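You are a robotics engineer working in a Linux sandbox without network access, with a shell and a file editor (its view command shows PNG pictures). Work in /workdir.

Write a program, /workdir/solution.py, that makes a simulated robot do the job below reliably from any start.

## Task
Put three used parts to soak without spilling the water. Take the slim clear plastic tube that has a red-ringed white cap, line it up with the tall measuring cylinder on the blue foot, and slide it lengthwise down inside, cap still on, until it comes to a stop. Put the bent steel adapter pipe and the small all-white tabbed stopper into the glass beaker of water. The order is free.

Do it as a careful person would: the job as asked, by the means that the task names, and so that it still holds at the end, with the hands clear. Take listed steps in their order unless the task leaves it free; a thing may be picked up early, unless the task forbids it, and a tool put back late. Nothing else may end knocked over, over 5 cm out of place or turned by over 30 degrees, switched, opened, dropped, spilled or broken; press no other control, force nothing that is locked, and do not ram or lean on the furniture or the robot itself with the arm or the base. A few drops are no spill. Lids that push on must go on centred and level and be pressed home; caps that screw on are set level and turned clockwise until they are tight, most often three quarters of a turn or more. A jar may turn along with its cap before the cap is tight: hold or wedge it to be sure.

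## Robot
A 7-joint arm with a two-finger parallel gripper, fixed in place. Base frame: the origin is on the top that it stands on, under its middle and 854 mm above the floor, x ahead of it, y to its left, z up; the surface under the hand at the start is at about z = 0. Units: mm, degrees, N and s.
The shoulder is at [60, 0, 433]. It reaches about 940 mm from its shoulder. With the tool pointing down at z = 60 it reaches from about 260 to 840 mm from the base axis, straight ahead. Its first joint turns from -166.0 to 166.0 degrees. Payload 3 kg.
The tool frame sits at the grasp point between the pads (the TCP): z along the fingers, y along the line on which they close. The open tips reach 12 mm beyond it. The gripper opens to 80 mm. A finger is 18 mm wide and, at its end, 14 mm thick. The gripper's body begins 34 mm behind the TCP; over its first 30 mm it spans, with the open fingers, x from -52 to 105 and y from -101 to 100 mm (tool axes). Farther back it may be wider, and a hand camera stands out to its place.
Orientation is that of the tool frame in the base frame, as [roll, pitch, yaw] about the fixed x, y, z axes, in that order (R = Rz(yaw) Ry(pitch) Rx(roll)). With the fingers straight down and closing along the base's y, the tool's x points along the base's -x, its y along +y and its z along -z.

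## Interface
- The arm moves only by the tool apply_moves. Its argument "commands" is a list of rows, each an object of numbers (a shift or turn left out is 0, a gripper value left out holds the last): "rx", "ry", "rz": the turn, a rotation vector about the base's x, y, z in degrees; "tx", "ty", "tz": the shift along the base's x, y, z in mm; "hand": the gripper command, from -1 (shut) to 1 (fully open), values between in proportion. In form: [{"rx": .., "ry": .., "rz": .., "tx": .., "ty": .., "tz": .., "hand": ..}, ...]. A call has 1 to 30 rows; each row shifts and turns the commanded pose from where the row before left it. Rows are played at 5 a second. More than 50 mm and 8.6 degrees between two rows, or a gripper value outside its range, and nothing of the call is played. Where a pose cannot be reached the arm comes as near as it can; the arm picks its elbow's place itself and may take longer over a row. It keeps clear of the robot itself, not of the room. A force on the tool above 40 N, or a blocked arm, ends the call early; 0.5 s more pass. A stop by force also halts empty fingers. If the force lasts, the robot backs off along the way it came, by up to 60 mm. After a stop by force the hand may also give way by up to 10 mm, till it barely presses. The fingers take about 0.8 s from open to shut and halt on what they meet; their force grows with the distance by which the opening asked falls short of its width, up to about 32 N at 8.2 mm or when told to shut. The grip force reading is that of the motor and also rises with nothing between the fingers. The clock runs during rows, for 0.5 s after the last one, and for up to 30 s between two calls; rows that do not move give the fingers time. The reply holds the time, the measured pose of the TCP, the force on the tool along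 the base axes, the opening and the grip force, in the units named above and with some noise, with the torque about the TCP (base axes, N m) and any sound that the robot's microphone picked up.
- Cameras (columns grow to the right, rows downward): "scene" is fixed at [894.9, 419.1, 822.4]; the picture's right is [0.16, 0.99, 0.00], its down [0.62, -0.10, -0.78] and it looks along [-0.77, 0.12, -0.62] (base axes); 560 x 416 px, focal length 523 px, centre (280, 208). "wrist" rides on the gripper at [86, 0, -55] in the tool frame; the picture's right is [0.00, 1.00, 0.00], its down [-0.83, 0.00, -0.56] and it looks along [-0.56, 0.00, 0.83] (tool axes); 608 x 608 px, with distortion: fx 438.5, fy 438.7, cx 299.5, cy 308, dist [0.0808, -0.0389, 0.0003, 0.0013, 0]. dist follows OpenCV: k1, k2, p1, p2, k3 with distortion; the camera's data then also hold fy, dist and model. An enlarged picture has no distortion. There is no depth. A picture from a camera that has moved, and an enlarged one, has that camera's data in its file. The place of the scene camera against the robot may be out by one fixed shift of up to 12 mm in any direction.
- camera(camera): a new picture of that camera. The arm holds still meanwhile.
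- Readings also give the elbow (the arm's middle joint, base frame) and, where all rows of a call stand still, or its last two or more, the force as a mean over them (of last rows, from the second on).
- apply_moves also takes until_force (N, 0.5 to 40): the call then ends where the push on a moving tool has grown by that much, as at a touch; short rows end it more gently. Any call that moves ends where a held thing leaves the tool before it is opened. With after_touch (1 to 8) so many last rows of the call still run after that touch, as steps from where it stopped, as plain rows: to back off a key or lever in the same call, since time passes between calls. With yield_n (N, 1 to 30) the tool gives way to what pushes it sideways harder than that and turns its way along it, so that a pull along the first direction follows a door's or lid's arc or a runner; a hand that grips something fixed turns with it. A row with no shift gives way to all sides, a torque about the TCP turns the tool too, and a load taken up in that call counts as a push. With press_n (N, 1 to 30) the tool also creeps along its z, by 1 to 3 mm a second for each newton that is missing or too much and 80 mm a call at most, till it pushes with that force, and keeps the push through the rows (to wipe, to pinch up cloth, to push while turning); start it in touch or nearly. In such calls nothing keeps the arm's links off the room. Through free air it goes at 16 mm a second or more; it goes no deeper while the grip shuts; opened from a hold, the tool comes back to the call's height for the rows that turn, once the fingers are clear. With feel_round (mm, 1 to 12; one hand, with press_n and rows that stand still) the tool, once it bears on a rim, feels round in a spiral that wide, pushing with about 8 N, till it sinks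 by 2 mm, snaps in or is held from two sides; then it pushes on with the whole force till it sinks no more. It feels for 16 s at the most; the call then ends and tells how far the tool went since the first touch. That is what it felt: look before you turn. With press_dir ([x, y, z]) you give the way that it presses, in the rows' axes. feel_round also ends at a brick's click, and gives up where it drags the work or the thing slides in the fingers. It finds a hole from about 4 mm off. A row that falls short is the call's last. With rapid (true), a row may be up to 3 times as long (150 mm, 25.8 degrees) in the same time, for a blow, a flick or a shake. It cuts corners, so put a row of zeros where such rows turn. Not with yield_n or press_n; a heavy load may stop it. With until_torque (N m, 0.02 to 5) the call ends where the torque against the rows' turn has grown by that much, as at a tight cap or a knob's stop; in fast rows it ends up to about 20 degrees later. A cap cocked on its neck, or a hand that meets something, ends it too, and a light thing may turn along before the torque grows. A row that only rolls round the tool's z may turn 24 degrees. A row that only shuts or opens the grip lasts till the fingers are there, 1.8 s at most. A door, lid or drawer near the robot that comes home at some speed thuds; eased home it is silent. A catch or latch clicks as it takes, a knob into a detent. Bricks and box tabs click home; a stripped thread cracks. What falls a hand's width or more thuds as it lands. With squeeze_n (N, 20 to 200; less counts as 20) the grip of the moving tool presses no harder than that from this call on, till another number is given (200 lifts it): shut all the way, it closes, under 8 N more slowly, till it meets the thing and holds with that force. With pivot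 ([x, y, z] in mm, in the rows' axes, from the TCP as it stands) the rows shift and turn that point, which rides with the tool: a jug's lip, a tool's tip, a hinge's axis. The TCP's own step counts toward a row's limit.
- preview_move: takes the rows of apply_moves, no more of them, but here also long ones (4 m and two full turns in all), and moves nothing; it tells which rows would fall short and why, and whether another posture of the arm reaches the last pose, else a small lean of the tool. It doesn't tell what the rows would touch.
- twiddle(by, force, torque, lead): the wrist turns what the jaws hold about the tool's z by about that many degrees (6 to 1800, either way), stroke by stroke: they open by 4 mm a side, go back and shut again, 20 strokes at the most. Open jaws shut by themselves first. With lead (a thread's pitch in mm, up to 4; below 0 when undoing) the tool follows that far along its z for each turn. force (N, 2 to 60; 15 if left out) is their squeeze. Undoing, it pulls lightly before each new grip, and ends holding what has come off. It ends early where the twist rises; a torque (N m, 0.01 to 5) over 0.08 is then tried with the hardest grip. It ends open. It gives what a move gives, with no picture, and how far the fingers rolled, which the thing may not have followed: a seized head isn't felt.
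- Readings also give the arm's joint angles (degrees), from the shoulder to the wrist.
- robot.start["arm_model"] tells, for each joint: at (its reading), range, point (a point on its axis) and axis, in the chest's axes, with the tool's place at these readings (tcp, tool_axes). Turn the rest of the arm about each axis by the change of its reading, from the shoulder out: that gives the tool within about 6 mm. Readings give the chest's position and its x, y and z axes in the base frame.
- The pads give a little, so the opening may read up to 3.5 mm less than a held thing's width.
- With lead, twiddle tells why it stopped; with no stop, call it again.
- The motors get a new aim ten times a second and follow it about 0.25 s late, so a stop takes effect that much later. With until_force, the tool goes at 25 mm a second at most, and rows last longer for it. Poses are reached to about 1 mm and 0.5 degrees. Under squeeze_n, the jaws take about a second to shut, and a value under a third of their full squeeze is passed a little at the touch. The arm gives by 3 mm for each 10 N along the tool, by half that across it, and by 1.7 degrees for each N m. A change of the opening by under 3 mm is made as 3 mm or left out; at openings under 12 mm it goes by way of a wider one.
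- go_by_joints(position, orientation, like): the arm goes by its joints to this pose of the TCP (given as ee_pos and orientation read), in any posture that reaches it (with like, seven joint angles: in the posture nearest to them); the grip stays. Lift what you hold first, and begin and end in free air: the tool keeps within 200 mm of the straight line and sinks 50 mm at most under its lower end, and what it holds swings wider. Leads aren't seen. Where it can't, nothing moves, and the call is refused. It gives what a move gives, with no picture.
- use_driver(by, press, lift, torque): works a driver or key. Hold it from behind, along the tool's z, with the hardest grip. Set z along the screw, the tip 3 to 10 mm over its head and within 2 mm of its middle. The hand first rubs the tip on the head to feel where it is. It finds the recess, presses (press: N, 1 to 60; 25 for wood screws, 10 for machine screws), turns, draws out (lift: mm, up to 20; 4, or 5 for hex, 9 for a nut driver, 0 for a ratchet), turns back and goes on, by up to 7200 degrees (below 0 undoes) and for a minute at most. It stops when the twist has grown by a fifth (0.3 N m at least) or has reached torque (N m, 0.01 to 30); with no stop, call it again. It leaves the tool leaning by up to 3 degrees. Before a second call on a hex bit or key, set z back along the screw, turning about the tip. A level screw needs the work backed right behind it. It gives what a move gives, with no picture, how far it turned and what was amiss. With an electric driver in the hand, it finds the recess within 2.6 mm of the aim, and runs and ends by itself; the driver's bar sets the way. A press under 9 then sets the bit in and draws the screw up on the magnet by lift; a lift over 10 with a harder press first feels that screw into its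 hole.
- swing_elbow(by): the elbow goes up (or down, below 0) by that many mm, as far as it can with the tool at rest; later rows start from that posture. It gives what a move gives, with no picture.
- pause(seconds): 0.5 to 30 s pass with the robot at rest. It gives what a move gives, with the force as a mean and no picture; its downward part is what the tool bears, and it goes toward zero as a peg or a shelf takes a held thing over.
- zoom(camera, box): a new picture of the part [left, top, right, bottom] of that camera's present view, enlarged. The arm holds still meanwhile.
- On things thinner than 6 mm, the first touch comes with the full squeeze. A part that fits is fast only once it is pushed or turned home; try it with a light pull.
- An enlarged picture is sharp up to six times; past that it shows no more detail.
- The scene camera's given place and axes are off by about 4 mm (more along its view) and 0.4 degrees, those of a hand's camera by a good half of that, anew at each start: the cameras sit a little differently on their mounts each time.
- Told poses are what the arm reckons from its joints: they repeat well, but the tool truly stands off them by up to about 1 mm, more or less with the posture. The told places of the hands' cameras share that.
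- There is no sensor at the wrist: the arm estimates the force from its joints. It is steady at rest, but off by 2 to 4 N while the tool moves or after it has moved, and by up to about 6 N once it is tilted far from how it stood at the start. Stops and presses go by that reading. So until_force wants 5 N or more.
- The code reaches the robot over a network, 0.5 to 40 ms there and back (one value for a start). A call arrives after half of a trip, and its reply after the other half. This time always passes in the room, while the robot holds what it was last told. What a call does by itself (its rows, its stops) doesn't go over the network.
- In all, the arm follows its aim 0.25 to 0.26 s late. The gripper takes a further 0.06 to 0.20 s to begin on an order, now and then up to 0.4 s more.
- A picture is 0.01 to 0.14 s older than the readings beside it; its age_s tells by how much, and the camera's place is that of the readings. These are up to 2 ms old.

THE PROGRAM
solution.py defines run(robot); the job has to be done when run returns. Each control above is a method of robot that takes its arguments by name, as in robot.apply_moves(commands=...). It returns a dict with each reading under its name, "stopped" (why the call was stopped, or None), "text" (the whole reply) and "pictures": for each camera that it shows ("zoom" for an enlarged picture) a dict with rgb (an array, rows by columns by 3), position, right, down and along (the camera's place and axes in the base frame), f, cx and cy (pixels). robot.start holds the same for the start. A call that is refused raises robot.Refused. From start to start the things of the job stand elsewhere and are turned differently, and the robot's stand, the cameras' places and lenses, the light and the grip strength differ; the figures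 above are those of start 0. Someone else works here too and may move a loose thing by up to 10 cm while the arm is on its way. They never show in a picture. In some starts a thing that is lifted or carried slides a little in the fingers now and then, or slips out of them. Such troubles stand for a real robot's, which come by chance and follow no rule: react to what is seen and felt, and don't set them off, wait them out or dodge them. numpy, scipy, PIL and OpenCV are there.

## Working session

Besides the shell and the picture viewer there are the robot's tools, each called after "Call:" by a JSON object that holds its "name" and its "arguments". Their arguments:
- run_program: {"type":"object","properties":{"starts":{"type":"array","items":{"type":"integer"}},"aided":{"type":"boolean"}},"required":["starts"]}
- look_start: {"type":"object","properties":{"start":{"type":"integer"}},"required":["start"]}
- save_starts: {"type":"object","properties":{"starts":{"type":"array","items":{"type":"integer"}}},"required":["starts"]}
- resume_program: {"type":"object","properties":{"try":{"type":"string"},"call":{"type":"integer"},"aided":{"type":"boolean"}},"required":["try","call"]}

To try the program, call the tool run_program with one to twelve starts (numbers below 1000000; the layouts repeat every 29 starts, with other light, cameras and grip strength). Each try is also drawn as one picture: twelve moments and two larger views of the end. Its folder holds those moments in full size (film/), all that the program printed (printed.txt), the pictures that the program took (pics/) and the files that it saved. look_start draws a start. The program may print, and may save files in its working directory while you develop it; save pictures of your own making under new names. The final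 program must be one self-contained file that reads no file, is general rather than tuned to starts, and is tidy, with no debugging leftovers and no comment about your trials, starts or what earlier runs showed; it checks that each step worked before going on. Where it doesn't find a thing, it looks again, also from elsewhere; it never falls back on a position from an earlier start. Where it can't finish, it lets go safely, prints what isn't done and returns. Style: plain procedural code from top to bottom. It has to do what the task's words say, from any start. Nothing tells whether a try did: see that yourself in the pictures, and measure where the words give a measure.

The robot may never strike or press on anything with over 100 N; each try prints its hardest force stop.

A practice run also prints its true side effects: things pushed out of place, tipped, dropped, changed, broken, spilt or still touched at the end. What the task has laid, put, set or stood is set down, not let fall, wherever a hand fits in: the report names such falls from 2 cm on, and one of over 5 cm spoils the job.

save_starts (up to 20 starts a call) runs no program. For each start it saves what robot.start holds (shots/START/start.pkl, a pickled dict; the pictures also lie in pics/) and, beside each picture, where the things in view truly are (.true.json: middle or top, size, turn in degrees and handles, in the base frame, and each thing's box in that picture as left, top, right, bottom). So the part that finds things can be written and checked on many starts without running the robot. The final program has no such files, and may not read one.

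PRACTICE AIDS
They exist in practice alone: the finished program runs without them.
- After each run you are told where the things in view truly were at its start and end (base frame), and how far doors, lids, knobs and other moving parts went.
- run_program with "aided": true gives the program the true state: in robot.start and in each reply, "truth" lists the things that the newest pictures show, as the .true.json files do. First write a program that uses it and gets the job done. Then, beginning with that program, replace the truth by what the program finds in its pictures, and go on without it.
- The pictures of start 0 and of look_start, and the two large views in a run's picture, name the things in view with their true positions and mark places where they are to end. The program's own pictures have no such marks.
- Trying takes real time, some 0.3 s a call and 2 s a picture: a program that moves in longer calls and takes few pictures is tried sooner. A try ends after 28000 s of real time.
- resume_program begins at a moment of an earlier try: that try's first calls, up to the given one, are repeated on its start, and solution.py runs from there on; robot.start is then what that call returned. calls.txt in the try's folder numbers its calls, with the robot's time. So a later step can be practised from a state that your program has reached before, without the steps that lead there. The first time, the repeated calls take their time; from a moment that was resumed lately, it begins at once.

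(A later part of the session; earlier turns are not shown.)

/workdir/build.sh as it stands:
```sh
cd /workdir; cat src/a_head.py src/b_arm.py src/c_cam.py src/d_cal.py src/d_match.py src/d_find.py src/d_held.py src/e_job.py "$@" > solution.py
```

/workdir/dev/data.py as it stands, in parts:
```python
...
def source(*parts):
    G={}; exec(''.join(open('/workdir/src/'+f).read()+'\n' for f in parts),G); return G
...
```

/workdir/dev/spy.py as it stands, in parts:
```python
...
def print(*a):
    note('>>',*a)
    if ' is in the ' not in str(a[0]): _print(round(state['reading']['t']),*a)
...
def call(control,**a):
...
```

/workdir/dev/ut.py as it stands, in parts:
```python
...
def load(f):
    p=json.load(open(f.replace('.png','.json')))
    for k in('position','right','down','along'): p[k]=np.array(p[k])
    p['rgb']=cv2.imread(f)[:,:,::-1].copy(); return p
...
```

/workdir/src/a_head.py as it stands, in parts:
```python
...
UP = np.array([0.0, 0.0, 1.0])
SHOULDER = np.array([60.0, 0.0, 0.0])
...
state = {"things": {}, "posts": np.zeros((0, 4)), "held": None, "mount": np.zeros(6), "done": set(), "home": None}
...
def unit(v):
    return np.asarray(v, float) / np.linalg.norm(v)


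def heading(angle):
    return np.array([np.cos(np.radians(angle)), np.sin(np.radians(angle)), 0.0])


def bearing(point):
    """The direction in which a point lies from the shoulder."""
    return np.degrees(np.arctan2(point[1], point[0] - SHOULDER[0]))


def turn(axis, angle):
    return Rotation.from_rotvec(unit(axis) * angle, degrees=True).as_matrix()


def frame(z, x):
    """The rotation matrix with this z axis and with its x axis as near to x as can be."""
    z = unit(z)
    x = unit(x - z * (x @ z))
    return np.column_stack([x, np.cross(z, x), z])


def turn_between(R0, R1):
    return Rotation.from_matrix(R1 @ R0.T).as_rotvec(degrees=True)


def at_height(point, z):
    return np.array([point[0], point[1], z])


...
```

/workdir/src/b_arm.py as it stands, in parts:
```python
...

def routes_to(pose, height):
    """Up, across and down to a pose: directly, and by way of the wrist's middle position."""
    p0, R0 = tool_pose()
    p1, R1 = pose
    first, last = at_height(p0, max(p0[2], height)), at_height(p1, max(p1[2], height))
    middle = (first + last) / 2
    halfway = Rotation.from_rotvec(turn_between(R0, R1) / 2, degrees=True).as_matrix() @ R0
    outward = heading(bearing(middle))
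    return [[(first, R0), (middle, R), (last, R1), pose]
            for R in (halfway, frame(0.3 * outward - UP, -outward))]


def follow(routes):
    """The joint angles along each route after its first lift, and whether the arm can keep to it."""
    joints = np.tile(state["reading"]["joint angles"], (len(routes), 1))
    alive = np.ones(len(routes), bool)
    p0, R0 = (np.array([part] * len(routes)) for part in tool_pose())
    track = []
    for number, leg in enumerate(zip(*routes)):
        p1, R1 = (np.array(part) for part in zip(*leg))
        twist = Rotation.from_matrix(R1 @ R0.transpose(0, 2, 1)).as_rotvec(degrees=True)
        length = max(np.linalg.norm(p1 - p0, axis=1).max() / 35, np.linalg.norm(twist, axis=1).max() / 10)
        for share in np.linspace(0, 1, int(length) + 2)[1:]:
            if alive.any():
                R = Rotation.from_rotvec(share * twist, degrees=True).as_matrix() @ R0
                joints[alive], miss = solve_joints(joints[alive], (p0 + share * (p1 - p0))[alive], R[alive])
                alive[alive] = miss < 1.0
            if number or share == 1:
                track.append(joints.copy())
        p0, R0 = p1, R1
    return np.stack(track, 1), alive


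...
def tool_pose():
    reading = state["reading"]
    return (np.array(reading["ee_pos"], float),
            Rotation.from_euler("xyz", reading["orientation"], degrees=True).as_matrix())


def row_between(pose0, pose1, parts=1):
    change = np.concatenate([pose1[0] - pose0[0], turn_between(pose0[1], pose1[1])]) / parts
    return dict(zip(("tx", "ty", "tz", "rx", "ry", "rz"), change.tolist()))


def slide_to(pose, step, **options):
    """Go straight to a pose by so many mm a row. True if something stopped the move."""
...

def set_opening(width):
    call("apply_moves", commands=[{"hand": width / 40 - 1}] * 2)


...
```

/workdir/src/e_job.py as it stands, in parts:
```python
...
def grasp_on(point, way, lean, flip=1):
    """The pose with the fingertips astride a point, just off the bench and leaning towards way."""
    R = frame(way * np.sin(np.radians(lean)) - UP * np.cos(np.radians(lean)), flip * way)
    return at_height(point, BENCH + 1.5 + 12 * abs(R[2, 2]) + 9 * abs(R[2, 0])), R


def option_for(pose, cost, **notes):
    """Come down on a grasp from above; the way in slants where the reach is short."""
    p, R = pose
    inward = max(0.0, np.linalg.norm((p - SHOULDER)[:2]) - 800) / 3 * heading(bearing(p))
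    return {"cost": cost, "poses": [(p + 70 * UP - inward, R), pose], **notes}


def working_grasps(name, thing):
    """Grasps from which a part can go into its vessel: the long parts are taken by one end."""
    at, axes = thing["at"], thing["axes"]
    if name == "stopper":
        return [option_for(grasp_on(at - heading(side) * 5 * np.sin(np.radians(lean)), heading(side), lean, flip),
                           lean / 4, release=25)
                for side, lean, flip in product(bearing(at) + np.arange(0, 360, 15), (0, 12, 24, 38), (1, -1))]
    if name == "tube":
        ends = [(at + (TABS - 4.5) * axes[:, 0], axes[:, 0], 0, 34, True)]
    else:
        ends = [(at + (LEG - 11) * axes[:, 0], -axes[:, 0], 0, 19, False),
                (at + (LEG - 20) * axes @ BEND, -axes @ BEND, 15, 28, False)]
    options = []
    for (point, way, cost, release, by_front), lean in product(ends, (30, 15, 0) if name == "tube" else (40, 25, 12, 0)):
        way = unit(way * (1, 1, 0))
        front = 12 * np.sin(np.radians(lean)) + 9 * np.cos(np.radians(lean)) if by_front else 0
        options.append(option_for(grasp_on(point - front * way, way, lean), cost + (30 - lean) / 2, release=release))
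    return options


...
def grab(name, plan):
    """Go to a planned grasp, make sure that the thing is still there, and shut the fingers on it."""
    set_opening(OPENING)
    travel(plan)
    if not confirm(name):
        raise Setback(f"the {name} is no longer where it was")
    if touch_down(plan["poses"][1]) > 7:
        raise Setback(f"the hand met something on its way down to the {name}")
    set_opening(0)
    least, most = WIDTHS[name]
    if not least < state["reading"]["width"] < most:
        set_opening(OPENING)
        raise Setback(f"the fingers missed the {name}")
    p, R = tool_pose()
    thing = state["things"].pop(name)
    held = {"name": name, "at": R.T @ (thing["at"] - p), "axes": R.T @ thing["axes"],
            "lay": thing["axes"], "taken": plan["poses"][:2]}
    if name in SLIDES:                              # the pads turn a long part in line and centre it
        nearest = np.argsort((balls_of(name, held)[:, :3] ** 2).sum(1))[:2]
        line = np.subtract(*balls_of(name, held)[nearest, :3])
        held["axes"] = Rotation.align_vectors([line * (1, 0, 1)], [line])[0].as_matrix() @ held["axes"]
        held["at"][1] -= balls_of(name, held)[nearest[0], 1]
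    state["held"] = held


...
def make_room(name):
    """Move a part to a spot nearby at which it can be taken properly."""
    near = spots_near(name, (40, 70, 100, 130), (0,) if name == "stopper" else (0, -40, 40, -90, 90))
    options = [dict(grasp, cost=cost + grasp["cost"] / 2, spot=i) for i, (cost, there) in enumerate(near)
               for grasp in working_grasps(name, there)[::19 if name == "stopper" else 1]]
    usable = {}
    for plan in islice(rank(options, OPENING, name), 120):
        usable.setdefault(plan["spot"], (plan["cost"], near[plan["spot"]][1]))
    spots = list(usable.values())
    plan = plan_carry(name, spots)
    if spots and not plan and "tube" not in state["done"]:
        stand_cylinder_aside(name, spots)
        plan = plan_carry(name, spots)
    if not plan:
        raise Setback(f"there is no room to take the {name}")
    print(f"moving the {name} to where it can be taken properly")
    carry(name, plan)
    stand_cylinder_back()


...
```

Call:
{"name": "resume_program", "arguments": {"try": "015_start13", "call": 56, "aided": true}}

```text
start 13: the program ran to its end; ended at 2427 s after 1315 calls; force stops 0; side effects: none; picture: runs/025_start13/film.png
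truly, at the start (base frame, mm): plastic reservoir tube middle [610.0, 142.0, 9.0], turned 180.0 degrees; measuring cylinder middle [734.0, 224.0, 121.0], turned 162.0 degrees; white tabbed stopper middle [433.0, 325.0, 6.0], turned 91.0 degrees; lab beaker middle [307.0, 454.0, 44.0], turned -91.0 degrees; bent steel adapter middle [302.0, 255.0, 5.0], turned 180.0 degrees
truly, at the end (base frame, mm): plastic reservoir tube middle [610.0, 142.0, 9.0], turned 180.0 degrees; measuring cylinder middle [734.0, 224.0, 121.0], turned 162.0 degrees; white tabbed stopper middle [433.0, 320.0, 4.0], turned 153.0 degrees; lab beaker middle [307.0, 454.0, 44.0], turned -91.0 degrees; red-ringed cap middle [611.0, 201.0, 9.0], turned 180.0 degrees; long-port rubber valve middle [324.0, 87.0, 15.0], turned 100.0 degrees; small zip bag middle [449.0, 59.0, 6.0]; valve knob middle [282.0, 66.0, 15.0], turned to -0.0 degrees (shut 0.0, open 180.0); wide glass flask middle [462.0, -39.0, 31.0], turned -172.0 degrees; paper sachet middle [574.0, -27.0, 4.0], turned -90.0 degrees; narrow glass flask middle [518.0, -50.0, 21.0], turned -175.0 degrees; narrow glass flask middle [373.0, -57.0, 21.0], turned -173.0 degrees; narrow glass flask middle [414.0, -72.0, 21.0], turned -168.0 degrees; narrow glass flask middle [328.0, -58.0, 21.0], turned -179.0 degrees; narrow glass flask middle [284.0, -65.0, 21.0], turned 175.0 degrees; black flask cap middle [474.0, -111.0, 36.0], turned -172.0 degrees
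truly, parts that move: front carton flap turns from 0 (shut) to 180 (open) degrees: 104 at the start, 104 to 104 on the way, 104 at the end; back carton flap turns from 0 (shut) to 180 (open) degrees: 104 at the start, 104 to 104 on the way, 104 at the end; valve knob turns from 0 (shut) to 180 (open) degrees: -0 at the start, -0 to -0 on the way, -0 at the end
32 20  |19.4 |18.4 |19.4 L |18.0 L |19.1 L |17.8 L |18.4 L |17.8 L |18.2 L |18.0 L |18.2 L |17.6 L |18.2 L |18.5 L |19.6 L |18.5 L |18.2 L |18.4>18.0[-3. -0.  0.] L |17.8 L |18.5
32 200  L |17.1 L |17.8 L |17.8 L |17.8 L |18.4 L |16.9 L |17.1 L |16.9 L |17.1 L |17.8 L |17.6 L |16.9 L |17.5 L |18.9 L |19.1 L |17.8 L |17.3 L |17.3 L |17.5 L |17.8
0 20  L |19.1 L |18.2 L |18.9 L |17.8 L |18.2 L |18.0 L |18.4 L |17.8 L |18.5 L |18.4 L |18.0 L |19.1 L |11.3 L |18.7 L |18.0 L |19.3 L |18.2 L |18.2 L |19.6 L |19.8
0 200  L |19.1 L |19.4 L |18.4 L |17.3 L |17.3 L |17.5 L |17.3 L |17.5 L |18.0 L |18.9 L |18.0 L |17.3 L |18.4 L |17.5 L |17.5 L |18.5 L |18.7 L |17.5 L |18.5 L |17.5
```

```bash
cd /workdir; cat > dev/x2.py <<'E'

def truth(n='white tabbed stopper'):
    for t in state['reading'].get('truth',[]):
        if t['name']==n: return t
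def run(robot):
    state["robot"], state["reading"] = robot, robot.start
    call('pause',seconds=.5); call('camera',camera='wrist')
    rng=np.random.default_rng(SEED); p0,R0=tool_pose(); home=np.array(truth()['centre']); base=np.degrees(np.arctan2(R0[1,0],R0[0,0]))
    for lean,sq in CONFIGS:
        out=''; n=0; W=[]
        for i in range(N):
            t=truth(); c=np.array(t['centre'])
            if t['tilt']>20: print(lean,sq,out,'tipped',i); return
            way=heading(base+rng.uniform(-25,25)); p,R=grasp_on(c+rng.uniform(-2,2,3)-way*5*np.sin(np.radians(lean)),way,lean); p[2]+=rng.uniform(0,1.2)
            slide_to((p+20*UP,R),25); slide_to((p,R),8); slide_to((p,R),1)
            call('apply_moves',commands=[{'hand':-1}]*2,squeeze_n=sq); w0=state['reading']['width']
            V=turn(UP,-30)@frame(-UP,R[:,0]); T=turn(UP,70)@turn(R[:,1],-38)@V
            for pose,step in (((p+120*UP,R),28),((p+(30,30,185),T),28),((p+120*UP,V),28),((p+90*UP,V),4)): slide_to(pose,step)
            t=truth(); P,RR=tool_pose(); R2=turn(UP,rng.uniform(-25,25))@R; q=home+0.3*UP-R2@RR.T@(np.array(t['centre'])-P); q[2]=max(q[2],p[2]-1)
            slide_to((q+20*UP,R2),28); slide_to((q,R2),6); w=state['reading']['width']; W.append(w)
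            a=np.array(truth()['centre']); set_opening(44); b=np.array(truth()['centre']); slide_to((q+25*UP,R2),15); e=np.array(truth()['centre'])
            if abs(w-w0)>.25: out+=f' {w0}>{w}'
            if np.linalg.norm(b-a)>2.5: out+=f' D{np.linalg.norm(b-a):.0f}({w})'
            if e[2]>15: print(lean,sq,out,'STUCK',i,w0,w); return
        print(lean,sq,out,min(W),np.median(W))
SEED=3; N=40; CONFIGS=[(32,20),(0,20),(0,200)]
E
bash build.sh dev/x2.py
```

```text
(no output)
```

Call:
{"name": "resume_program", "arguments": {"try": "015_start13", "call": 56, "aided": true}}

```text
start 13: the program ran to its end; ended at 1277 s after 650 calls; force stops 1, the hardest at 40 N; side effects: stopper is still touched; picture: runs/026_start13/film.png
truly, at the start (base frame, mm): plastic reservoir tube middle [610.0, 142.0, 9.0], turned 180.0 degrees; measuring cylinder middle [734.0, 224.0, 121.0], turned 162.0 degrees; white tabbed stopper middle [433.0, 325.0, 6.0], turned 91.0 degrees; lab beaker middle [307.0, 454.0, 44.0], turned -91.0 degrees; bent steel adapter middle [302.0, 255.0, 5.0], turned 180.0 degrees
truly, at the end (base frame, mm): plastic reservoir tube middle [610.0, 142.0, 9.0], turned 180.0 degrees; measuring cylinder middle [734.0, 224.0, 121.0], turned 162.0 degrees; white tabbed stopper middle [422.0, 329.0, 32.0], turned 48.0 degrees; lab beaker middle [307.0, 454.0, 44.0], turned -91.0 degrees; red-ringed cap middle [611.0, 201.0, 9.0], turned 180.0 degrees; long-port rubber valve middle [324.0, 87.0, 15.0], turned 100.0 degrees; small zip bag middle [449.0, 59.0, 6.0]; valve knob middle [282.0, 66.0, 15.0], turned to -0.0 degrees (shut 0.0, open 180.0); wide glass flask middle [462.0, -39.0, 31.0], turned -172.0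 degrees; paper sachet middle [574.0, -27.0, 4.0], turned -90.0 degrees; narrow glass flask middle [518.0, -50.0, 21.0], turned -175.0 degrees; narrow glass flask middle [373.0, -57.0, 21.0], turned -173.0 degrees; narrow glass flask middle [328.0, -58.0, 21.0], turned -179.0 degrees; narrow glass flask middle [414.0, -72.0, 21.0], turned -168.0 degrees; narrow glass flask middle [284.0, -65.0, 21.0], turned 175.0 degrees; black flask cap middle [474.0, -111.0, 36.0], turned -172.0 degrees
truly, parts that move: valve knob turns from 0 (shut) to 180 (open) degrees: -0 at the start, -0 to -0 on the way, -0 at the end
32 20  18.2 19.3
0 20  D12(19.4) STUCK 13 19.6 19.4
```

```bash
cd /workdir; python3 - <<'E'
s=open('src/e_job.py').read()
s=s.replace('''    if name == "stopper":
        return [option_for(grasp_on(at - heading(side) * 5 * np.sin(np.radians(lean)), heading(side), lean, flip),
                           lean / 4, release=25)
                for side, lean, flip in product(bearing(at) + np.arange(0, 360, 15), (0, 12, 24, 38), (1, -1))]
''','''    if name == "stopper":                           # held level, its thin rim can wedge in the pads' grooves
        return [option_for(grasp_on(at - heading(side) * 5 * np.sin(np.radians(lean)), heading(side), lean),
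                           2 * abs(lean - 32), release=25)
                for side, lean in product(bearing(at) + np.arange(0, 360, 15), (32, 39, 24, 14))]
''')
s=s.replace('''    set_opening(0)
''','''    set_opening(0, squeeze_n=20 if name == "stopper" else 200)
''')
s=s.replace("[::19 if name == \"stopper\" else 1]","[::9 if name == \"stopper\" else 1]")
open('src/e_job.py','w').write(s)
s=open('src/b_arm.py').read()
s=s.replace('''def set_opening(width):
    call("apply_moves", commands=[{"hand": width / 40 - 1}] * 2)''','''def set_opening(width, **options):
    call("apply_moves", commands=[{"hand": width / 40 - 1}] * 2, **options)''')
open('src/b_arm.py','w').write(s)
E
awk '$1>=105' runs/015_start112/notes.txt | cut -c1-170
```

```text
107 fit beaker 1.48 [-0.1 -3.3] rough 0.48 cam z 450
107 share stopper 0.094 [181.0, 475.0, 31.0]
107 >> the stopper is in the beaker
110 plan 1 cost 58 gap 60 end [ 47. 393. 358.] z [ 0.38 -0.41 -0.83] h 379
115 fit adapter 0.45 [-0.8 -1.8] rough 0.59 cam z 450
115 plan 2 cost 9 gap 20 end [ 56. 393.  12.] z [ 0.45 -0.45 -0.77] h 400
123 fit adapter 0.51 [-2.3 -1.3] rough 0.45 cam z 179
130 MOVED adapter [68.0, 359.0, 5.0] -135.0 -> [65.0, 357.0, 5.0] -136.0 91 apply_moves tool [55.2, 392.5, 12.8]
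133 track adapter 0.44 slide 4.8
133 plan 1 cost 36 gap 60 end [133. 457. 193.] z [ 0.48 -0.4  -0.78] h 181
140 fit beaker 1.07 [ 0.2 -3.9] rough 0.79 cam z 281
141 track adapter 0.45 slide 6.0
141 plan 2 cost 28 gap 60 end [182. 478. 105.] z [-0.32 -0.56 -0.76] h 194
151 track adapter 0.37 slide 5.2
158 track adapter 0.34 slide 3.8
167 plan 1 cost 62 gap 60 end [158. 511. 358.] z [ 0.29 -0.48 -0.83] h 379
175 fit beaker 1.50 [-0.1 -2.5] rough 0.47 cam z 451
175 share adapter 0.092 [173.0, 482.0, 42.0]
175 >> the adapter is in the beaker
178 plan 1 cost 57 gap 60 end [349. 542. 358.] z [ 0.14 -0.55 -0.83] h 379
182 fit tube 1.07 [ 2. -1.] rough 0.76 cam z 450
182 plan 2 cost 32 gap 19 end [322. 542.  10.] z [ 0. -0. -1.] h 400
191 fit tube 0.92 [-0.5  2. ] rough 1.07 cam z 133
203 track tube 0.72 slide 0.6 [array([2. , 0.3, 0.7]), array([1.7, 0.8, 0.7])]
203 plan 1 cost 62 gap 60 end [345. 783. 363.] z [ 0.62 -0.01 -0.78] h 266
211 fit cylinder 1.36 [ 1.7 -2. ] rough 0.59 cam z 452
212 track tube 0.77 slide 0.9 [array([0.5, 1.8, 0.8]), array([1.3, 1.3, 0.8])]
212 plan none
212 >> there is no way to the cylinder's mouth
212 plan none
213 >> a move fell short (None)
213 plan none
214 >> a move fell short (None)
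214 plan none
236 plan 1 cost 57 gap 60 end [324. 525. 358.] z [ 0.48 -0.29 -0.83] h 379
239 fit tube 1.06 [ 1. -2.] rough 0.76 cam z 451
239 plan 2 cost 30 gap 19 end [322. 541.  10.] z [ 0. -0. -1.] h 400
248 fit tube 0.91 [-2.  2.] rough 1.06 cam z 134
259 track tube 0.78 slide 0.0 [array([2.9, 1.8, 0.5]), array([2.9, 1.8, 0.5])]
259 plan 1 cost 62 gap 60 end [321. 840. 362.] z [ 0.4   0.48 -0.78] h 266
267 fit cylinder 1.36 [ 1.1 -1.1] rough 0.58 cam z 451
268 track tube 0.84 slide 1.9 [array([1.8, 3.6, 0. ]), array([2.8, 2.1, 0.2])]
268 plan 2 cost 12 gap 60 end [369. 830. 259.] z [-0.5   0.87  0.01] h 415
282 track tube 0.73 slide 1.8 [array([ 1.5,  0.6, -2.5]), array([ 1.7,  0.4, -0.7])]
295 stop [370.1, 830.8, 258.2] [2.3, 2.8, -1.3] 16.5 stopped in row 16: the force on the tool changed by as much 
303 plan 1 cost 67 gap 54 end [325. 791. 354.] z [ 0.57  0.39 -0.73] h 377
310 fit cylinder 0.99 [ 1.4 -1.6] rough 0.71 cam z 449
310 share tube 0.053 [369.0, 832.0, 196.0]
310 >> the tube is in the cylinder
```

```bash
cd /workdir; python3 - <<'E'
s=open('src/b_arm.py').read()
old=s[s.index('def routes_to'):s.index('def follow')]
new='''def within_reach(p, R):
    """A pose drawn in towards the shoulder so far that the arm is not at full stretch."""
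    wrist = p - 210 * R[:, 2] - at_height(SHOULDER, 433)
    reach = 695 + 88 * np.linalg.norm(np.cross(unit(wrist), R[:, 2]))
    return p - max(0, np.linalg.norm(wrist) - reach) * heading(bearing(p)), R


def routes_to(pose, height):
    """Up, across and down to a pose: directly, and by way of the wrist's middle position."""
    p0, R0 = tool_pose()
    p1, R1 = pose
    first, last = (within_reach(at_height(p, max(p[2], height)), R) for p, R in ((p0, R0), (p1, R1)))
    middle = (first[0] + last[0]) / 2
    halfway = Rotation.from_rotvec(turn_between(R0, R1) / 2, degrees=True).as_matrix() @ R0
    outward = heading(bearing(middle))
    return [[first, within_reach(middle, R), last, pose] for R in (halfway, frame(0.3 * outward - UP, -outward))]


'''
open('src/b_arm.py','w').write(s.replace(old,new))
E
cat > /tmp/r.py <<'E'
import sys; sys.path.insert(0,'/workdir/dev')
from data import *
G=source('a_head.py','b_arm.py')
st=pickle.load(open('shots/0/start.pkl','rb')); G['state']['reading']=st; G['learn_arm'](st); print(G['state']['arm']['range'])
rng=np.random.default_rng(0); lo,hi=G['state']['arm']['range']
q=rng.uniform(lo,hi,(20000,7)); p,R,pts,ax=G['forward'](q)
w=p-210*R[:,:,2]-[60,0,433]; d=np.linalg.norm(w,axis=1); s=np.linalg.norm(np.cross(w/d[:,None],R[:,:,2]),axis=1)
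for a in (0,.3,.6,.8,.95): m=(s>a)&(s<a+.05); print(a,(d-88*s)[m].max())
E
python3 /tmp/r.py; bash build.sh dev/spy.py
```

```text
[[-164.  -99. -164.    6. -164.  -33. -209.]
 [ 164.   99.  164.  174.  164.  179.  119.]]
0 714.6585904592475
0.3 717.2349396831169
0.6 717.7290847824427
0.8 719.3462081948852
0.95 719.8890811590402
```

Call:
{"name": "run_program", "arguments": {"starts": [112,28,13,17,15,12], "aided": true}}

```text
start 112: the program ran to its end; ended at 290 s after 218 calls; force stops 0; side effects: none; picture: runs/027_start112/film.png
truly, at the start (base frame, mm): plastic reservoir tube middle [366.0, 497.0, 9.0], turned -135.0 degrees; measuring cylinder middle [368.0, 832.0, 121.0], turned 16.0 degrees; white tabbed stopper middle [337.0, 689.0, 6.0], turned -134.0 degrees; lab beaker middle [179.0, 481.0, 44.0], turned -125.0 degrees; bent steel adapter middle [68.0, 359.0, 5.0], turned -135.0 degrees; front carton flap middle [591.0, 455.0, 314.0], turned to 104.0 degrees (shut 0.0, open 180.0); back carton flap middle [639.0, 408.0, 314.0], turned to 104.0 degrees (shut 0.0, open 180.0)
truly, at the end (base frame, mm): plastic reservoir tube middle [370.0, 831.0, 196.0], turned 165.0 degrees; measuring cylinder middle [368.0, 832.0, 121.0], turned 16.0 degrees; lab beaker middle [179.0, 481.0, 44.0], turned -125.0 degrees; red-ringed cap middle [370.0, 831.0, 255.0], turned 165.0 degrees; front carton flap middle [591.0, 455.0, 314.0], turned to 104.0 degrees (shut 0.0, open 180.0)
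truly, parts that move: front carton flap turns from 0 (shut) to 180 (open) degrees: 104 at the start, 104 to 104 on the way, 104 at the end; back carton flap turns from 0 (shut) to 180 (open) degrees: 104 at the start, 104 to 104 on the way, 104 at the end; valve knob turns from 0 (shut) to 180 (open) degrees: -0 at the start, -0 to -0 on the way, -0 at the end
144 the adapter has slid by 9 mm in the fingers
225 SLID tube [64.  1. -1.] [63.  1.  0.] z 415.7 w 16.5
234 the tube did not go home; drawing it out again

start 28: the program ran to its end; ended at 249 s after 195 calls; force stops 0; side effects: none; picture: runs/027_start28/film.png
truly, at the start (base frame, mm): plastic reservoir tube middle [366.0, 497.0, 9.0], turned -135.0 degrees; measuring cylinder middle [251.0, 788.0, 121.0], turned -81.0 degrees; white tabbed stopper middle [8.0, 518.0, 6.0], turned 88.0 degrees; lab beaker middle [143.0, 557.0, 44.0], turned -31.0 degrees; bent steel adapter middle [68.0, 359.0, 5.0], turned -135.0 degrees
truly, at the end (base frame, mm): plastic reservoir tube middle [250.0, 787.0, 196.0], turned -105.0 degrees; measuring cylinder middle [251.0, 788.0, 121.0], turned -81.0 degrees; lab beaker middle [143.0, 557.0, 44.0], turned -31.0 degrees; bent steel adapter middle [143.0, 555.0, 42.0], turned 168.0 degrees; red-ringed cap middle [250.0, 787.0, 255.0], turned -105.0 degrees
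truly, parts that move: front carton flap turns from 0 (shut) to 180 (open) degrees: 104 at the start, 104 to 104 on the way, 104 at the end; back carton flap turns from 0 (shut) to 180 (open) degrees: 104 at the start, 104 to 104 on the way, 104 at the end; valve knob turns from 0 (shut) to 180 (open) degrees: -0 at the start, -0 to -0 on the way, -0 at the end
151 SLID adapter [22. 17. 27.] [21. 18. 30.] z 195.8 w 11.3
160 the adapter has slid by 10 mm in the fingers

start 13: the program ran to its end; ended at 276 s after 219 calls; force stops 0; side effects: none; picture: runs/027_start13/film.png
truly, at the start (base frame, mm): plastic reservoir tube middle [610.0, 142.0, 9.0], turned 180.0 degrees; measuring cylinder middle [734.0, 224.0, 121.0], turned 162.0 degrees; white tabbed stopper middle [433.0, 325.0, 6.0], turned 91.0 degrees; lab beaker middle [307.0, 454.0, 44.0], turned -91.0 degrees; bent steel adapter middle [302.0, 255.0, 5.0], turned 180.0 degrees
truly, at the end (base frame, mm): plastic reservoir tube middle [735.0, 225.0, 196.0], turned 180.0 degrees; measuring cylinder middle [734.0, 224.0, 121.0], turned 162.0 degrees; lab beaker middle [307.0, 454.0, 44.0], turned -91.0 degrees; bent steel adapter middle [309.0, 449.0, 42.0], turned 33.0 degrees; red-ringed cap middle [735.0, 225.0, 255.0], turned 180.0 degrees; front carton flap middle [740.0, -47.0, 314.0], turned to 104.0 degrees (shut 0.0, open 180.0); back carton flap middle [740.0, -114.0, 314.0], turned to 104.0 degrees (shut 0.0, open 180.0); tall carton middle [740.0, -80.0, 150.0], turned 180.0 degrees
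truly, parts that move: front carton flap turns from 0 (shut) to 180 (open) degrees: 104 at the start, 104 to 104 on the way, 104 at the end; back carton flap turns from 0 (shut) to 180 (open) degrees: 104 at the start, 104 to 104 on the way, 104 at the end; valve knob turns from 0 (shut) to 180 (open) degrees: -0 at the start, -0 to -0 on the way, -0 at the end
158 the adapter has slid by 11 mm in the fingers
181 moving the tube to where it can be taken properly

start 17: the program ran to its end; ended at 540 s after 400 calls; force stops 0; side effects: none; picture: runs/027_start17/film.png
truly, at the start (base frame, mm): plastic reservoir tube middle [610.0, 142.0, 9.0], turned 180.0 degrees; measuring cylinder middle [715.0, 203.0, 121.0], turned -91.0 degrees; white tabbed stopper middle [793.0, 443.0, 6.0], turned -140.0 degrees; lab beaker middle [283.0, 373.0, 44.0], turned 19.0 degrees; bent steel adapter middle [302.0, 255.0, 5.0], turned 180.0 degrees
truly, at the end (base frame, mm): plastic reservoir tube middle [716.0, 205.0, 196.0], turned 166.0 degrees; measuring cylinder middle [715.0, 203.0, 121.0], turned -91.0 degrees; white tabbed stopper middle [812.0, 453.0, 6.0], turned -125.0 degrees; lab beaker middle [283.0, 373.0, 44.0], turned 19.0 degrees; bent steel adapter middle [283.0, 373.0, 45.0], turned 103.0 degrees; red-ringed cap middle [716.0, 205.0, 255.0], turned 166.0 degrees
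truly, parts that move: front carton flap turns from 0 (shut) to 180 (open) degrees: 104 at the start, 104 to 104 on the way, 104 at the end; back carton flap turns from 0 (shut) to 180 (open) degrees: 104 at the start, 104 to 104 on the way, 104 at the end; valve knob turns from 0 (shut) to 180 (open) degrees: -0 at the start, -0 to -0 on the way, -0 at the end
67 moving the stopper to where it can be taken properly
88 MOVED stopper [793.0, 443.0, 6.0] -140.0 -> [812.0, 453.0, 6.0] -125.0 0 apply_moves tool [779.6, 433.0, 12.5]
90 the fingers missed the stopper
107 there is no room to take the stopper
130 there is no room to take the stopper
152 there is no room to take the stopper
174 there is no room to take the stopper
226 the adapter has slid by 12 mm in the fingers
237 the adapter has slid by 10 mm in the fingers
272 moving the tube to where it can be taken properly
354 the tube did not go home; drawing it out again
376 the tube has slid by 3 mm in the fingers
390 the tube did not go home; drawing it out again
392 the tube does not go into the cylinder
456 the tube has slid by 3 mm in the fingers
464 the tube has slid by 3 mm in the fingers
502 there is no room to take the stopper
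510 there is no room to take the stopper
518 there is no room to take the stopper
526 there is no room to take the stopper
534 there is no room to take the stopper
540 not done: the stopper is not in the beaker

start 15: the program ran to its end; ended at 389 s after 297 calls; force stops 0; side effects: none; picture: runs/027_start15/film.png
truly, at the start (base frame, mm): plastic reservoir tube middle [331.0, 461.0, 9.0], turned -135.0 degrees; measuring cylinder middle [283.0, 759.0, 121.0], turned 131.0 degrees; white tabbed stopper middle [236.0, 726.0, 6.0], turned -30.0 degrees; lab beaker middle [118.0, 661.0, 44.0], turned -171.0 degrees; bent steel adapter middle [33.0, 324.0, 5.0], turned -135.0 degrees; front carton flap middle [556.0, 420.0, 314.0], turned to 104.0 degrees (shut 0.0, open 180.0); back carton flap middle [603.0, 372.0, 314.0], turned to 104.0 degrees (shut 0.0, open 180.0)
truly, at the end (base frame, mm): plastic reservoir tube middle [283.0, 759.0, 196.0], turned -105.0 degrees; measuring cylinder middle [285.0, 757.0, 121.0], turned 136.0 degrees; white tabbed stopper middle [127.0, 678.0, 33.0], turned -109.0 degrees; lab beaker middle [118.0, 661.0, 44.0], turned -171.0 degrees; bent steel adapter middle [116.0, 662.0, 41.0], turned -178.0 degrees; red-ringed cap middle [283.0, 759.0, 255.0], turned -105.0 degrees
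truly, parts that move: front carton flap turns from 0 (shut) to 180 (open) degrees: 104 at the start, 104 to 104 on the way, 104 at the end; back carton flap turns from 0 (shut) to 180 (open) degrees: 104 at the start, 104 to 104 on the way, 104 at the end
74 standing the cylinder aside to get at the stopper
98 moving the stopper to where it can be taken properly
146 SLID cylinder [ -1.   0. 128.] [ 11.   4. 133.] z 255.8 w 29.5
147 SLID cylinder [ 11.   4. 133.] [ 11.   7. 132.] z 255.5 w 29.4
147 a move fell short (None)
148 SLID cylinder [ 11.   7. 132.] [ 15.   2. 203.] z 324.1 w 0.0
148 stop [278.3, 742.1, 324.1] [-1.4, -0.6, -0.5] 0.0 stopped in row 4: the held thing left the tool; the commande
150 the cylinder slipped out of the fingers
263 the adapter has slid by 8 mm in the fingers

start 12: the program ran to its end; ended at 291 s after 221 calls; force stops 0; side effects: none; picture: runs/027_start12/film.png
truly, at the start (base frame, mm): plastic reservoir tube middle [402.0, 461.0, 9.0], turned -135.0 degrees; measuring cylinder middle [304.0, 583.0, 121.0], turned -45.0 degrees; white tabbed stopper middle [244.0, 388.0, 6.0], turned 54.0 degrees; lab beaker middle [138.0, 448.0, 44.0], turned -34.0 degrees; bent steel adapter middle [104.0, 324.0, 5.0], turned -135.0 degrees; front carton flap middle [627.0, 420.0, 314.0], turned to 104.0 degrees (shut 0.0, open 180.0); back carton flap middle [674.0, 373.0, 314.0], turned to 104.0 degrees (shut 0.0, open 180.0)
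truly, at the end (base frame, mm): plastic reservoir tube middle [304.0, 581.0, 196.0], turned -164.0 degrees; measuring cylinder middle [304.0, 583.0, 121.0], turned -45.0 degrees; lab beaker middle [138.0, 448.0, 44.0], turned -34.0 degrees; bent steel adapter middle [140.0, 449.0, 42.0], turned 13.0 degrees; red-ringed cap middle [304.0, 581.0, 255.0], turned -164.0 degrees; front carton flap middle [627.0, 420.0, 314.0], turned to 104.0 degrees (shut 0.0, open 180.0)
truly, parts that move: front carton flap turns from 0 (shut) to 180 (open) degrees: 104 at the start, 104 to 104 on the way, 104 at the end; back carton flap turns from 0 (shut) to 180 (open) degrees: 104 at the start, 104 to 104 on the way, 104 at the end; valve knob turns from 0 (shut) to 180 (open) degrees: -0 at the start, -0 to -0 on the way, -0 at the end
113 moving the adapter to where it can be taken properly
189 the adapter has slid by 9 mm in the fingers
```

```bash
cd /workdir; echo 112; awk '$1>=205 && $1<=275' runs/027_start112/notes.txt | cut -c1-150; echo 17; awk '($1>=41 && $1<=92)|| ($1>=310&&$1<=490)' runs/027_start17/notes.txt | grep -v "plan none" | cut -c1-150; echo 15;  awk '$1>=64 && $1<=175' runs/027_start15/notes.txt | grep -v "plan none" | cut -c1-150; grep -h "share" runs/027*/notes.txt | cut -d' ' -f3- | sort | tr '\n' ';'
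```

```text
112
206 track tube 0.89 slide 0.2 [array([ 2. ,  1.6, -0.2]), array([ 2. ,  1.4, -0.2])]
206 plan 1 cost 61 gap 60 end [345. 781. 363.] z [ 0.62 -0.01 -0.78] h 266
214 fit cylinder 1.36 [ 2.  -2.5] rough 0.54 cam z 450
215 track tube 0.81 slide 1.3 [array([0.5, 2.9, 1.6]), array([1.3, 1.9, 1.6])]
215 plan 2 cost 13 gap 60 end [370. 829. 259.] z [0.5  0.87 0.  ] h 415
225 >> SLID tube [64.  1. -1.] [63.  1.  0.] z 415.7 w 16.5
228 track tube 0.84 slide 1.1 [array([ 0.8, -1.6,  0.1]), array([ 1.1, -1.1,  0.3])]
234 stop [370.1, 829.9, 344.6] [-0.7, 3.1, -2.0] 16.5 stopped in row 12: the force on the tool changed by as much 
234 >> the tube did not go home; drawing it out again
235 plan 1 cost 86 gap 20 end [394. 752. 367.] z [ 0.13  0.87 -0.47] h 375
243 fit cylinder 1.44 [ 3.1 -1.1] rough 0.77 cam z 450
244 track tube 0.83 slide 2.6 [array([-1.7,  2.2, -0.1]), array([ 0.3,  1.5, -0.1])]
244 plan 2 cost 22 gap 60 end [371. 831. 259.] z [0.5  0.87 0.  ] h 415
258 track tube 0.87 slide 0.8 [array([ 0.3, -1.1, -0.1]), array([ 0.6, -0.6,  0.1])]
271 stop [371.3, 831.0, 259.2] [1.9, 3.0, 0.6] 16.5 stopped in row 14: the force on the tool changed by as much 
17
59 plan 1 cost 132 gap -1 end [756. 453. 357.] z [ 0.55 -0.14 -0.83] h 459
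67 fit stopper 0.97 [-0.2 -1.6] rough 1.26 cam z 450
67 plan 5 cost 100 gap 44 end [745. 414.  12.] z [ 0.45  0.27 -0.85] h 400
67 >> moving the stopper to where it can be taken properly
81 fit stopper 0.97 [-0.5 -1. ] rough 0.97 cam z 174
88 >> MOVED stopper [793.0, 443.0, 6.0] -140.0 -> [812.0, 453.0, 6.0] -125.0 0 apply_moves tool [779.6, 433.0, 12.5]
90 >> the fingers missed the stopper
310 fit tube 0.84 [-1.2 -0.1] rough 0.55 cam z 450
310 plan 2 cost 3 gap 29 end [575. 230.  12.] z [ 0.   -0.5  -0.87] h 400
319 fit tube 0.86 [-1.2  0.4] rough 0.84 cam z 172
329 track tube 0.72 slide 0.4 [array([-1.1,  1.3,  2.8]), array([-1.3,  1.1,  2.7])]
329 plan 1 cost 60 gap 28 end [663. 194. 362.] z [ 0.37 -0.5  -0.78] h 266
337 fit cylinder 1.28 [-0.4 -0.4] rough 0.44 cam z 450
338 track tube 0.7 slide 0.8 [array([-2.5, -0.1,  3.3]), array([-1.9, -0.1,  3.6])]
338 plan 2 cost 5 gap 43 end [713. 199. 264.] z [ 0.43  0.75 -0.5 ] h 415
348 track tube 0.66 slide 1.7 [array([-0.7, -0.6,  1.6]), array([-1.7, -0.6,  2.7])]
354 stop [712.7, 199.7, 355.7] [-0.9, 1.5, 2.7] 16.3 stopped in row 10: the force on the tool changed by as much 
354 >> the tube did not go home; drawing it out again
355 plan 1 cost 72 gap 18 end [664. 194. 362.] z [ 0.37 -0.5  -0.78] h 374
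364 fit cylinder 1.29 [-0.1 -0.7] rough 0.48 cam z 451
365 track tube 0.72 slide 0.5 [array([-1.8,  1.1,  3.4]), array([-1.3,  1.1,  3.6])]
365 plan 2 cost 4 gap 42 end [713. 199. 264.] z [ 0.43  0.75 -0.5 ] h 415
376 track tube 0.67 slide 3.3 [array([-0.8,  0.3,  1.3]), array([-1.1,  0.3,  2. ])]
376 >> the tube has slid by 3 mm in the fingers
376 plan 2 cost 1 gap 48 end [715. 202. 264.] z [ 0.43  0.74 -0.52] h 415
385 track tube 0.68 slide 1.9 [array([-1. ,  1. ,  1.4]), array([-1.6,  0.7,  1.8])]
390 stop [715.4, 201.9, 355.5] [0.4, 0.0, 1.9] 16.3 stopped in row 11: the force on the tool changed by as much 
390 >> the tube did not go home; drawing it out again
392 >> the tube does not go into the cylinder
392 plan 2 cost 7 gap 30 end [575. 230.  12.] z [ 0.   -0.5  -0.87] h 415
412 plan 1 cost 57 gap 60 end [561. 213. 357.] z [ 0.18 -0.53 -0.83] h 378
416 fit tube 0.83 [-1.8 -0.6] rough 0.5 cam z 450
416 plan 2 cost 3 gap 31 end [574. 231.  12.] z [ 0.   -0.5  -0.87] h 400
425 fit tube 0.88 [-2.3 -0.1] rough 0.83 cam z 172
436 track tube 0.8 slide 0.4 [array([-1.8,  0.6,  3.7]), array([-2. ,  0.9,  3.6])]
436 plan 1 cost 59 gap 29 end [664. 194. 362.] z [ 0.37 -0.5  -0.78] h 266
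444 fit cylinder 1.29 [-0.1 -0.4] rough 0.47 cam z 450
445 track tube 0.73 slide 0.5 [array([-2.2,  1. ,  3.5]), array([-1.8,  1. ,  3.8])]
445 plan 2 cost 5 gap 43 end [713. 200. 264.] z [ 0.43  0.75 -0.5 ] h 415
456 track tube 0.64 slide 3.5 [array([-2.1,  0.8,  2.5]), array([-2.1,  0.8,  3.1])]
456 >> the tube has slid by 3 mm in the fingers
456 plan 2 cost 1 gap 49 end [715. 203. 264.] z [ 0.43  0.74 -0.52] h 415
464 track tube 0.69 slide 3.1 [array([-1. , -0.5,  1.8]), array([-1.9, -0.5,  2.4])]
464 >> the tube has slid by 3 mm in the fingers
464 plan 2 cost 1 gap 42 end [713. 200. 265.] z [ 0.44  0.76 -0.49] h 415
471 track tube 0.68 slide 1.0 [array([-0.7,  0.3,  2.2]), array([-0.6,  0.6,  2.1])]
483 stop [713.7, 199.8, 265.9] [-0.5, 0.5, 3.0] 16.3 stopped in row 10: the force on the tool changed by as much 
486 MOVED tube [715.0, 202.0, 198.0] 165.0 -> [716.0, 205.0, 196.0] 166.0 0 apply_moves tool [713.6, 199.9, 266.9]
490 plan 1 cost 60 gap 60 end [678. 221. 357.] z [ 0.5  -0.26 -0.83] h 378
15
69 fit stopper 0.94 [-0.9 -1.1] rough 1.05 cam z 449
69 plan 1 cost 58 gap 60 end [246. 740. 357.] z [ 0.49  0.27 -0.83] h 356
74 fit cylinder 1.00 [-0.2 -0.7] rough 0.31 cam z 450
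74 plan 5 cost 120 gap 6 end [234. 654.  11.] z [ 0.21  0.13 -0.97] h 400
74 plan 5 cost 17 gap 60 end [333. 672. 233.] z [ 0.  0. -1.] h 400
74 >> standing the cylinder aside to get at the stopper
83 fit cylinder 0.65 [-0.8 -0.4] rough 1.0 cam z 357
98 plan 5 cost 123 gap 6 end [234. 654.  11.] z [ 0.21  0.13 -0.97] h 400
98 >> moving the stopper to where it can be taken properly
106 fit stopper 1.01 [-1.2 -1.7] rough 0.94 cam z 155
122 plan 1 cost 58 gap 60 end [295. 656. 357.] z [ 0.52  0.22 -0.83] h 348
128 fit cylinder 1.00 [-0.3  0.1] rough 0.26 cam z 450
128 plan 5 cost 7 gap 60 end [283. 758. 233.] z [ 0.  0. -1.] h 400
137 fit cylinder 0.69 [-1.2  0.1] rough 1.0 cam z 357
146 >> SLID cylinder [ -1.   0. 128.] [ 11.   4. 133.] z 255.8 w 29.5
147 >> SLID cylinder [ 11.   4. 133.] [ 11.   7. 132.] z 255.5 w 29.4
147 >> a move fell short (None)
147 plan 2 cost 2 gap 51 end [331. 671. 233.] z [ 0. -0. -1.] h 415
148 >> SLID cylinder [ 11.   7. 132.] [ 15.   2. 203.] z 324.1 w 0.0
148 >> stop [278.3, 742.1, 324.1] [-1.4, -0.6, -0.5] 0.0 stopped in row 4: the held thing left the tool; the commande
150 >> the cylinder slipped out of the fingers
153 plan 1 cost 58 gap 60 end [239. 754. 357.] z [ 0.54 -0.16 -0.83] h 378
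158 fit cylinder 0.93 [-0.8 -1.1] rough 0.53 cam z 448
158 plan 5 cost 5 gap 60 end [283. 758. 233.] z [ 0.  0. -1.] h 400
166 fit cylinder 0.61 [-1.4 -0.2] rough 0.93 cam z 356
adapter 0.088 [116.0, 662.0, 41.0];adapter 0.093 [283.0, 373.0, 45.0];adapter 0.093 [309.0, 449.0, 42.0];adapter 0.105 [178.0, 480.0, 42.0];adapter 0.115 [143.0, 555.0, 42.0];adapter 0.176 [140.0, 449.0, 42.0];stopper 0.084 [304.0, 453.0, 31.0];stopper 0.092 [137.0, 450.0, 31.0];stopper 0.093 [177.0, 475.0, 31.0];stopper 0.101 [119.0, 663.0, 31.0];stopper 0.102 [144.0, 560.0, 31.0];tube 0.039 [250.0, 787.0, 196.0];tube 0.039 [716.0, 205.0, 196.0];tube 0.04 [735.0, 225.0, 196.0];tube 0.041 [304.0, 581.0, 196.0];tube 0.042 [283.0, 759.0, 196.0];tube 0.196 [370.0, 831.0, 196.0];
```

```bash
cd /workdir; awk '$2>=136 && $2<=156' runs/027_start15/calls.txt | tr '\n' ';'; echo; awk '$2>=226 && $2<=236' runs/027_start112/calls.txt | tr '\n' ';'; echo; awk '$2>=78 && $2<=91 || $2>=347&&$2<=356' runs/027_start17/calls.txt | tr '\n' ';'; ls runs/027_start15/film; python3 - <<'E'
import json,glob,numpy as np
out=[]
for s in range(29):
    seen={}
    for f in glob.glob(f'shots/{s}/pics/*.true.json'):
        d=json.load(open(f)); d=d if isinstance(d,list) else d.get('things',d)
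        for t in d:
            if 'centre' in t: seen[t['name']]=t
    r=lambda n:int(np.hypot(seen[n]['centre'][0]-60,seen[n]['centre'][1])) if n in seen else None
    out.append((s,r('white tabbed stopper'),r('measuring cylinder'),r('lab beaker')))
print(out)
E
```

```text
104 136.8 s pause;105 136.9 s camera;106 138.3 s apply_moves;107 141.0 s apply_moves;108 142.3 s apply_moves;109 143.7 s apply_moves;110 146.2 s apply_moves;111 147.1 s apply_moves;112 147.2 s preview_move;113 148.4 s apply_moves;114 149.9 s pause;115 151.1 s apply_moves;116 152.8 s apply_moves;117 153.2 s preview_move;118 153.9 s apply_moves;119 155.1 s apply_moves;
179 226.1 s apply_moves;180 226.8 s apply_moves;181 227.8 s pause;182 227.8 s camera;183 233.8 s apply_moves;184 235.2 s apply_moves;185 235.4 s preview_move;
53 78.0 s apply_moves;54 80.2 s apply_moves;55 81.3 s pause;56 81.3 s camera;57 82.7 s apply_moves;58 85.4 s apply_moves;59 88.4 s apply_moves;60 89.7 s apply_moves;242 347.4 s apply_moves;243 348.5 s pause;244 348.5 s camera;245 353.8 s apply_moves;246 355.1 s apply_moves;247 355.9 s preview_move;00_0s.png
01_23s.png
02_41s.png
03_79s.png
04_96s.png
05_121s.png
06_142s.png
07_177s.png
08_207s.png
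09_259s.png
10_308s.png
11_389s.png
[(0, 605, 836, 615), (1, 461, 814, 712), (2, 736, 754, 678), (3, 498, 866, 726), (4, 459, 641, 448), (5, 745, 458, 466), (6, 840, 626, 513), (7, 727, 616, 693), (8, 504, 517, 497), (9, 590, 684, 646), (10, 812, 470, 479), (11, 643, 668, 321), (12, 429, 632, 454), (13, 494, 710, 516), (14, 555, 657, 487), (15, 747, 791, 663), (16, 528, 634, 640), (17, 856, 685, 434), (18, 459, 613, 437), (19, 383, 702, 484), (20, 589, 780, 504), (21, 559, 762, 520), (22, 841, 873, 537), (23, 654, 842, 571), (24, 417, 735, 447), (25, 742, 887, 495), (26, 546, 811, 441), (27, 489, 850, 690), (28, 520, 810, 563)]
```

```bash
cd /workdir; cat > dev/x3.py <<'E'

def truth(n):
    for t in state['reading'].get('truth',[]):
        if n in t['name']: return t
def run(robot):
    state["robot"], state["reading"] = robot, robot.start
    print([l for l in robot.start['text'].split('\n') if 'joint' not in l and 'chest' not in l and 'truth' not in l][:12])
    p,R=tool_pose(); t=truth('cylinder'); print(t and (t['centre'],t['tilt'],t['foot_top_z']))
    for k in range(3):
        slide_to((tool_pose()[0]-6*UP,R),10); r=state['reading']; t=truth('cylinder')
        print(r['ee_pos'],r['ft_force'],r['width'],r['stopped'],t and (t['centre'],t['tilt'],t['foot_top_z']),[l for l in r['text'].split('\n') if l.split(':')[0] not in r])
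E
bash build.sh dev/x3.py
```

```text
(no output)
```

Call:
{"name": "resume_program", "arguments": {"try": "027_start15", "call": 110, "aided": true}}

```text
start 15: the program ran to its end; ended at 148 s after 3 calls; force stops 0; side effects: cylinder is still touched; picture: runs/028_start15/film.png
truly, at the start (base frame, mm): plastic reservoir tube middle [331.0, 461.0, 9.0], turned -135.0 degrees; measuring cylinder middle [283.0, 759.0, 121.0], turned 131.0 degrees; white tabbed stopper middle [236.0, 726.0, 6.0], turned -30.0 degrees; lab beaker middle [118.0, 661.0, 44.0], turned -171.0 degrees; bent steel adapter middle [33.0, 324.0, 5.0], turned -135.0 degrees; front carton flap middle [556.0, 420.0, 314.0], turned to 104.0 degrees (shut 0.0, open 180.0); back carton flap middle [603.0, 372.0, 314.0], turned to 104.0 degrees (shut 0.0, open 180.0)
truly, at the end (base frame, mm): plastic reservoir tube middle [331.0, 461.0, 9.0], turned -135.0 degrees; measuring cylinder middle [293.0, 751.0, 123.0], turned 136.0 degrees; white tabbed stopper middle [235.0, 656.0, 6.0], turned -49.0 degrees; lab beaker middle [118.0, 661.0, 44.0], turned -171.0 degrees; bent steel adapter middle [33.0, 324.0, 5.0], turned -135.0 degrees; red-ringed cap middle [289.0, 503.0, 9.0], turned -135.0 degrees
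truly, parts that move: front carton flap turns from 0 (shut) to 180 (open) degrees: 104 at the start, 104 to 104 on the way, 104 at the end; back carton flap turns from 0 (shut) to 180 (open) degrees: 104 at the start, 104 to 104 on the way, 104 at the end
['t: 146.2', 'ee_pos: [282.6, 758.0, 255.8]', 'orientation: [179.9, -0.4, -22.2]', 'ft_force: [0.1, -1.0, 2.0]', 'ft_torque: [-0.33, -0.07, 0.09]', 'width: 29.5', 'gripper_force: 36.9', 'elbow: [167.0, 296.1, 518.9]']
([292.0, 750.0, 123.0], 5, [-4.0, 251.0])
[283.1, 758.3, 255.7] [-0.4, -1.9, 10.6] 29.5 None ([292.0, 750.0, 123.0], 5, [-4.0, 251.0]) []
[284.6, 759.8, 255.3] [-0.5, -1.8, 18.5] 29.4 None ([293.0, 751.0, 123.0], 5, [-5.0, 251.0]) []
[284.6, 760.3, 254.7] [0.5, -1.3, 25.7] 29.5 None ([293.0, 751.0, 123.0], 5, [-5.0, 251.0]) []
```

```bash
cd /workdir; cat > dev/x3.py <<'E'

def run(robot):
    state["robot"], state["reading"] = robot, robot.start
    call('pause',seconds=.5); print(state['reading']['joint angles'])
    b=34.5; w=heading(b)
    for lean in (26,32,38,44):
        p,R=grasp_on(SHOULDER+790*w,w,lean); p[2]+=1
        slide_to((p+30*UP,R),20); slide_to((p,R),10); out=f'{lean}: '
        for r in (830,836,840,844,848,854,865):
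            q=at_height(SHOULDER+r*w,p[2]); pv='s' if 'fall short' in call('preview_move',commands=[row_between(tool_pose(),(q,R))])['text'] else ''
            slide_to((q,R),5); P,RR=tool_pose()
            out+=f" {r}{pv}>{np.linalg.norm((P-SHOULDER)[:2]):.1f},z{P[2]-p[2]:.1f},l{np.degrees(np.arccos(-RR[2,2])):.1f}"
        print(out,state['reading']['joint angles'],state['reading']['ft_force'])
        slide_to((p+30*UP,R),20)
E
bash build.sh dev/x3.py
```

```text
(no output)
```

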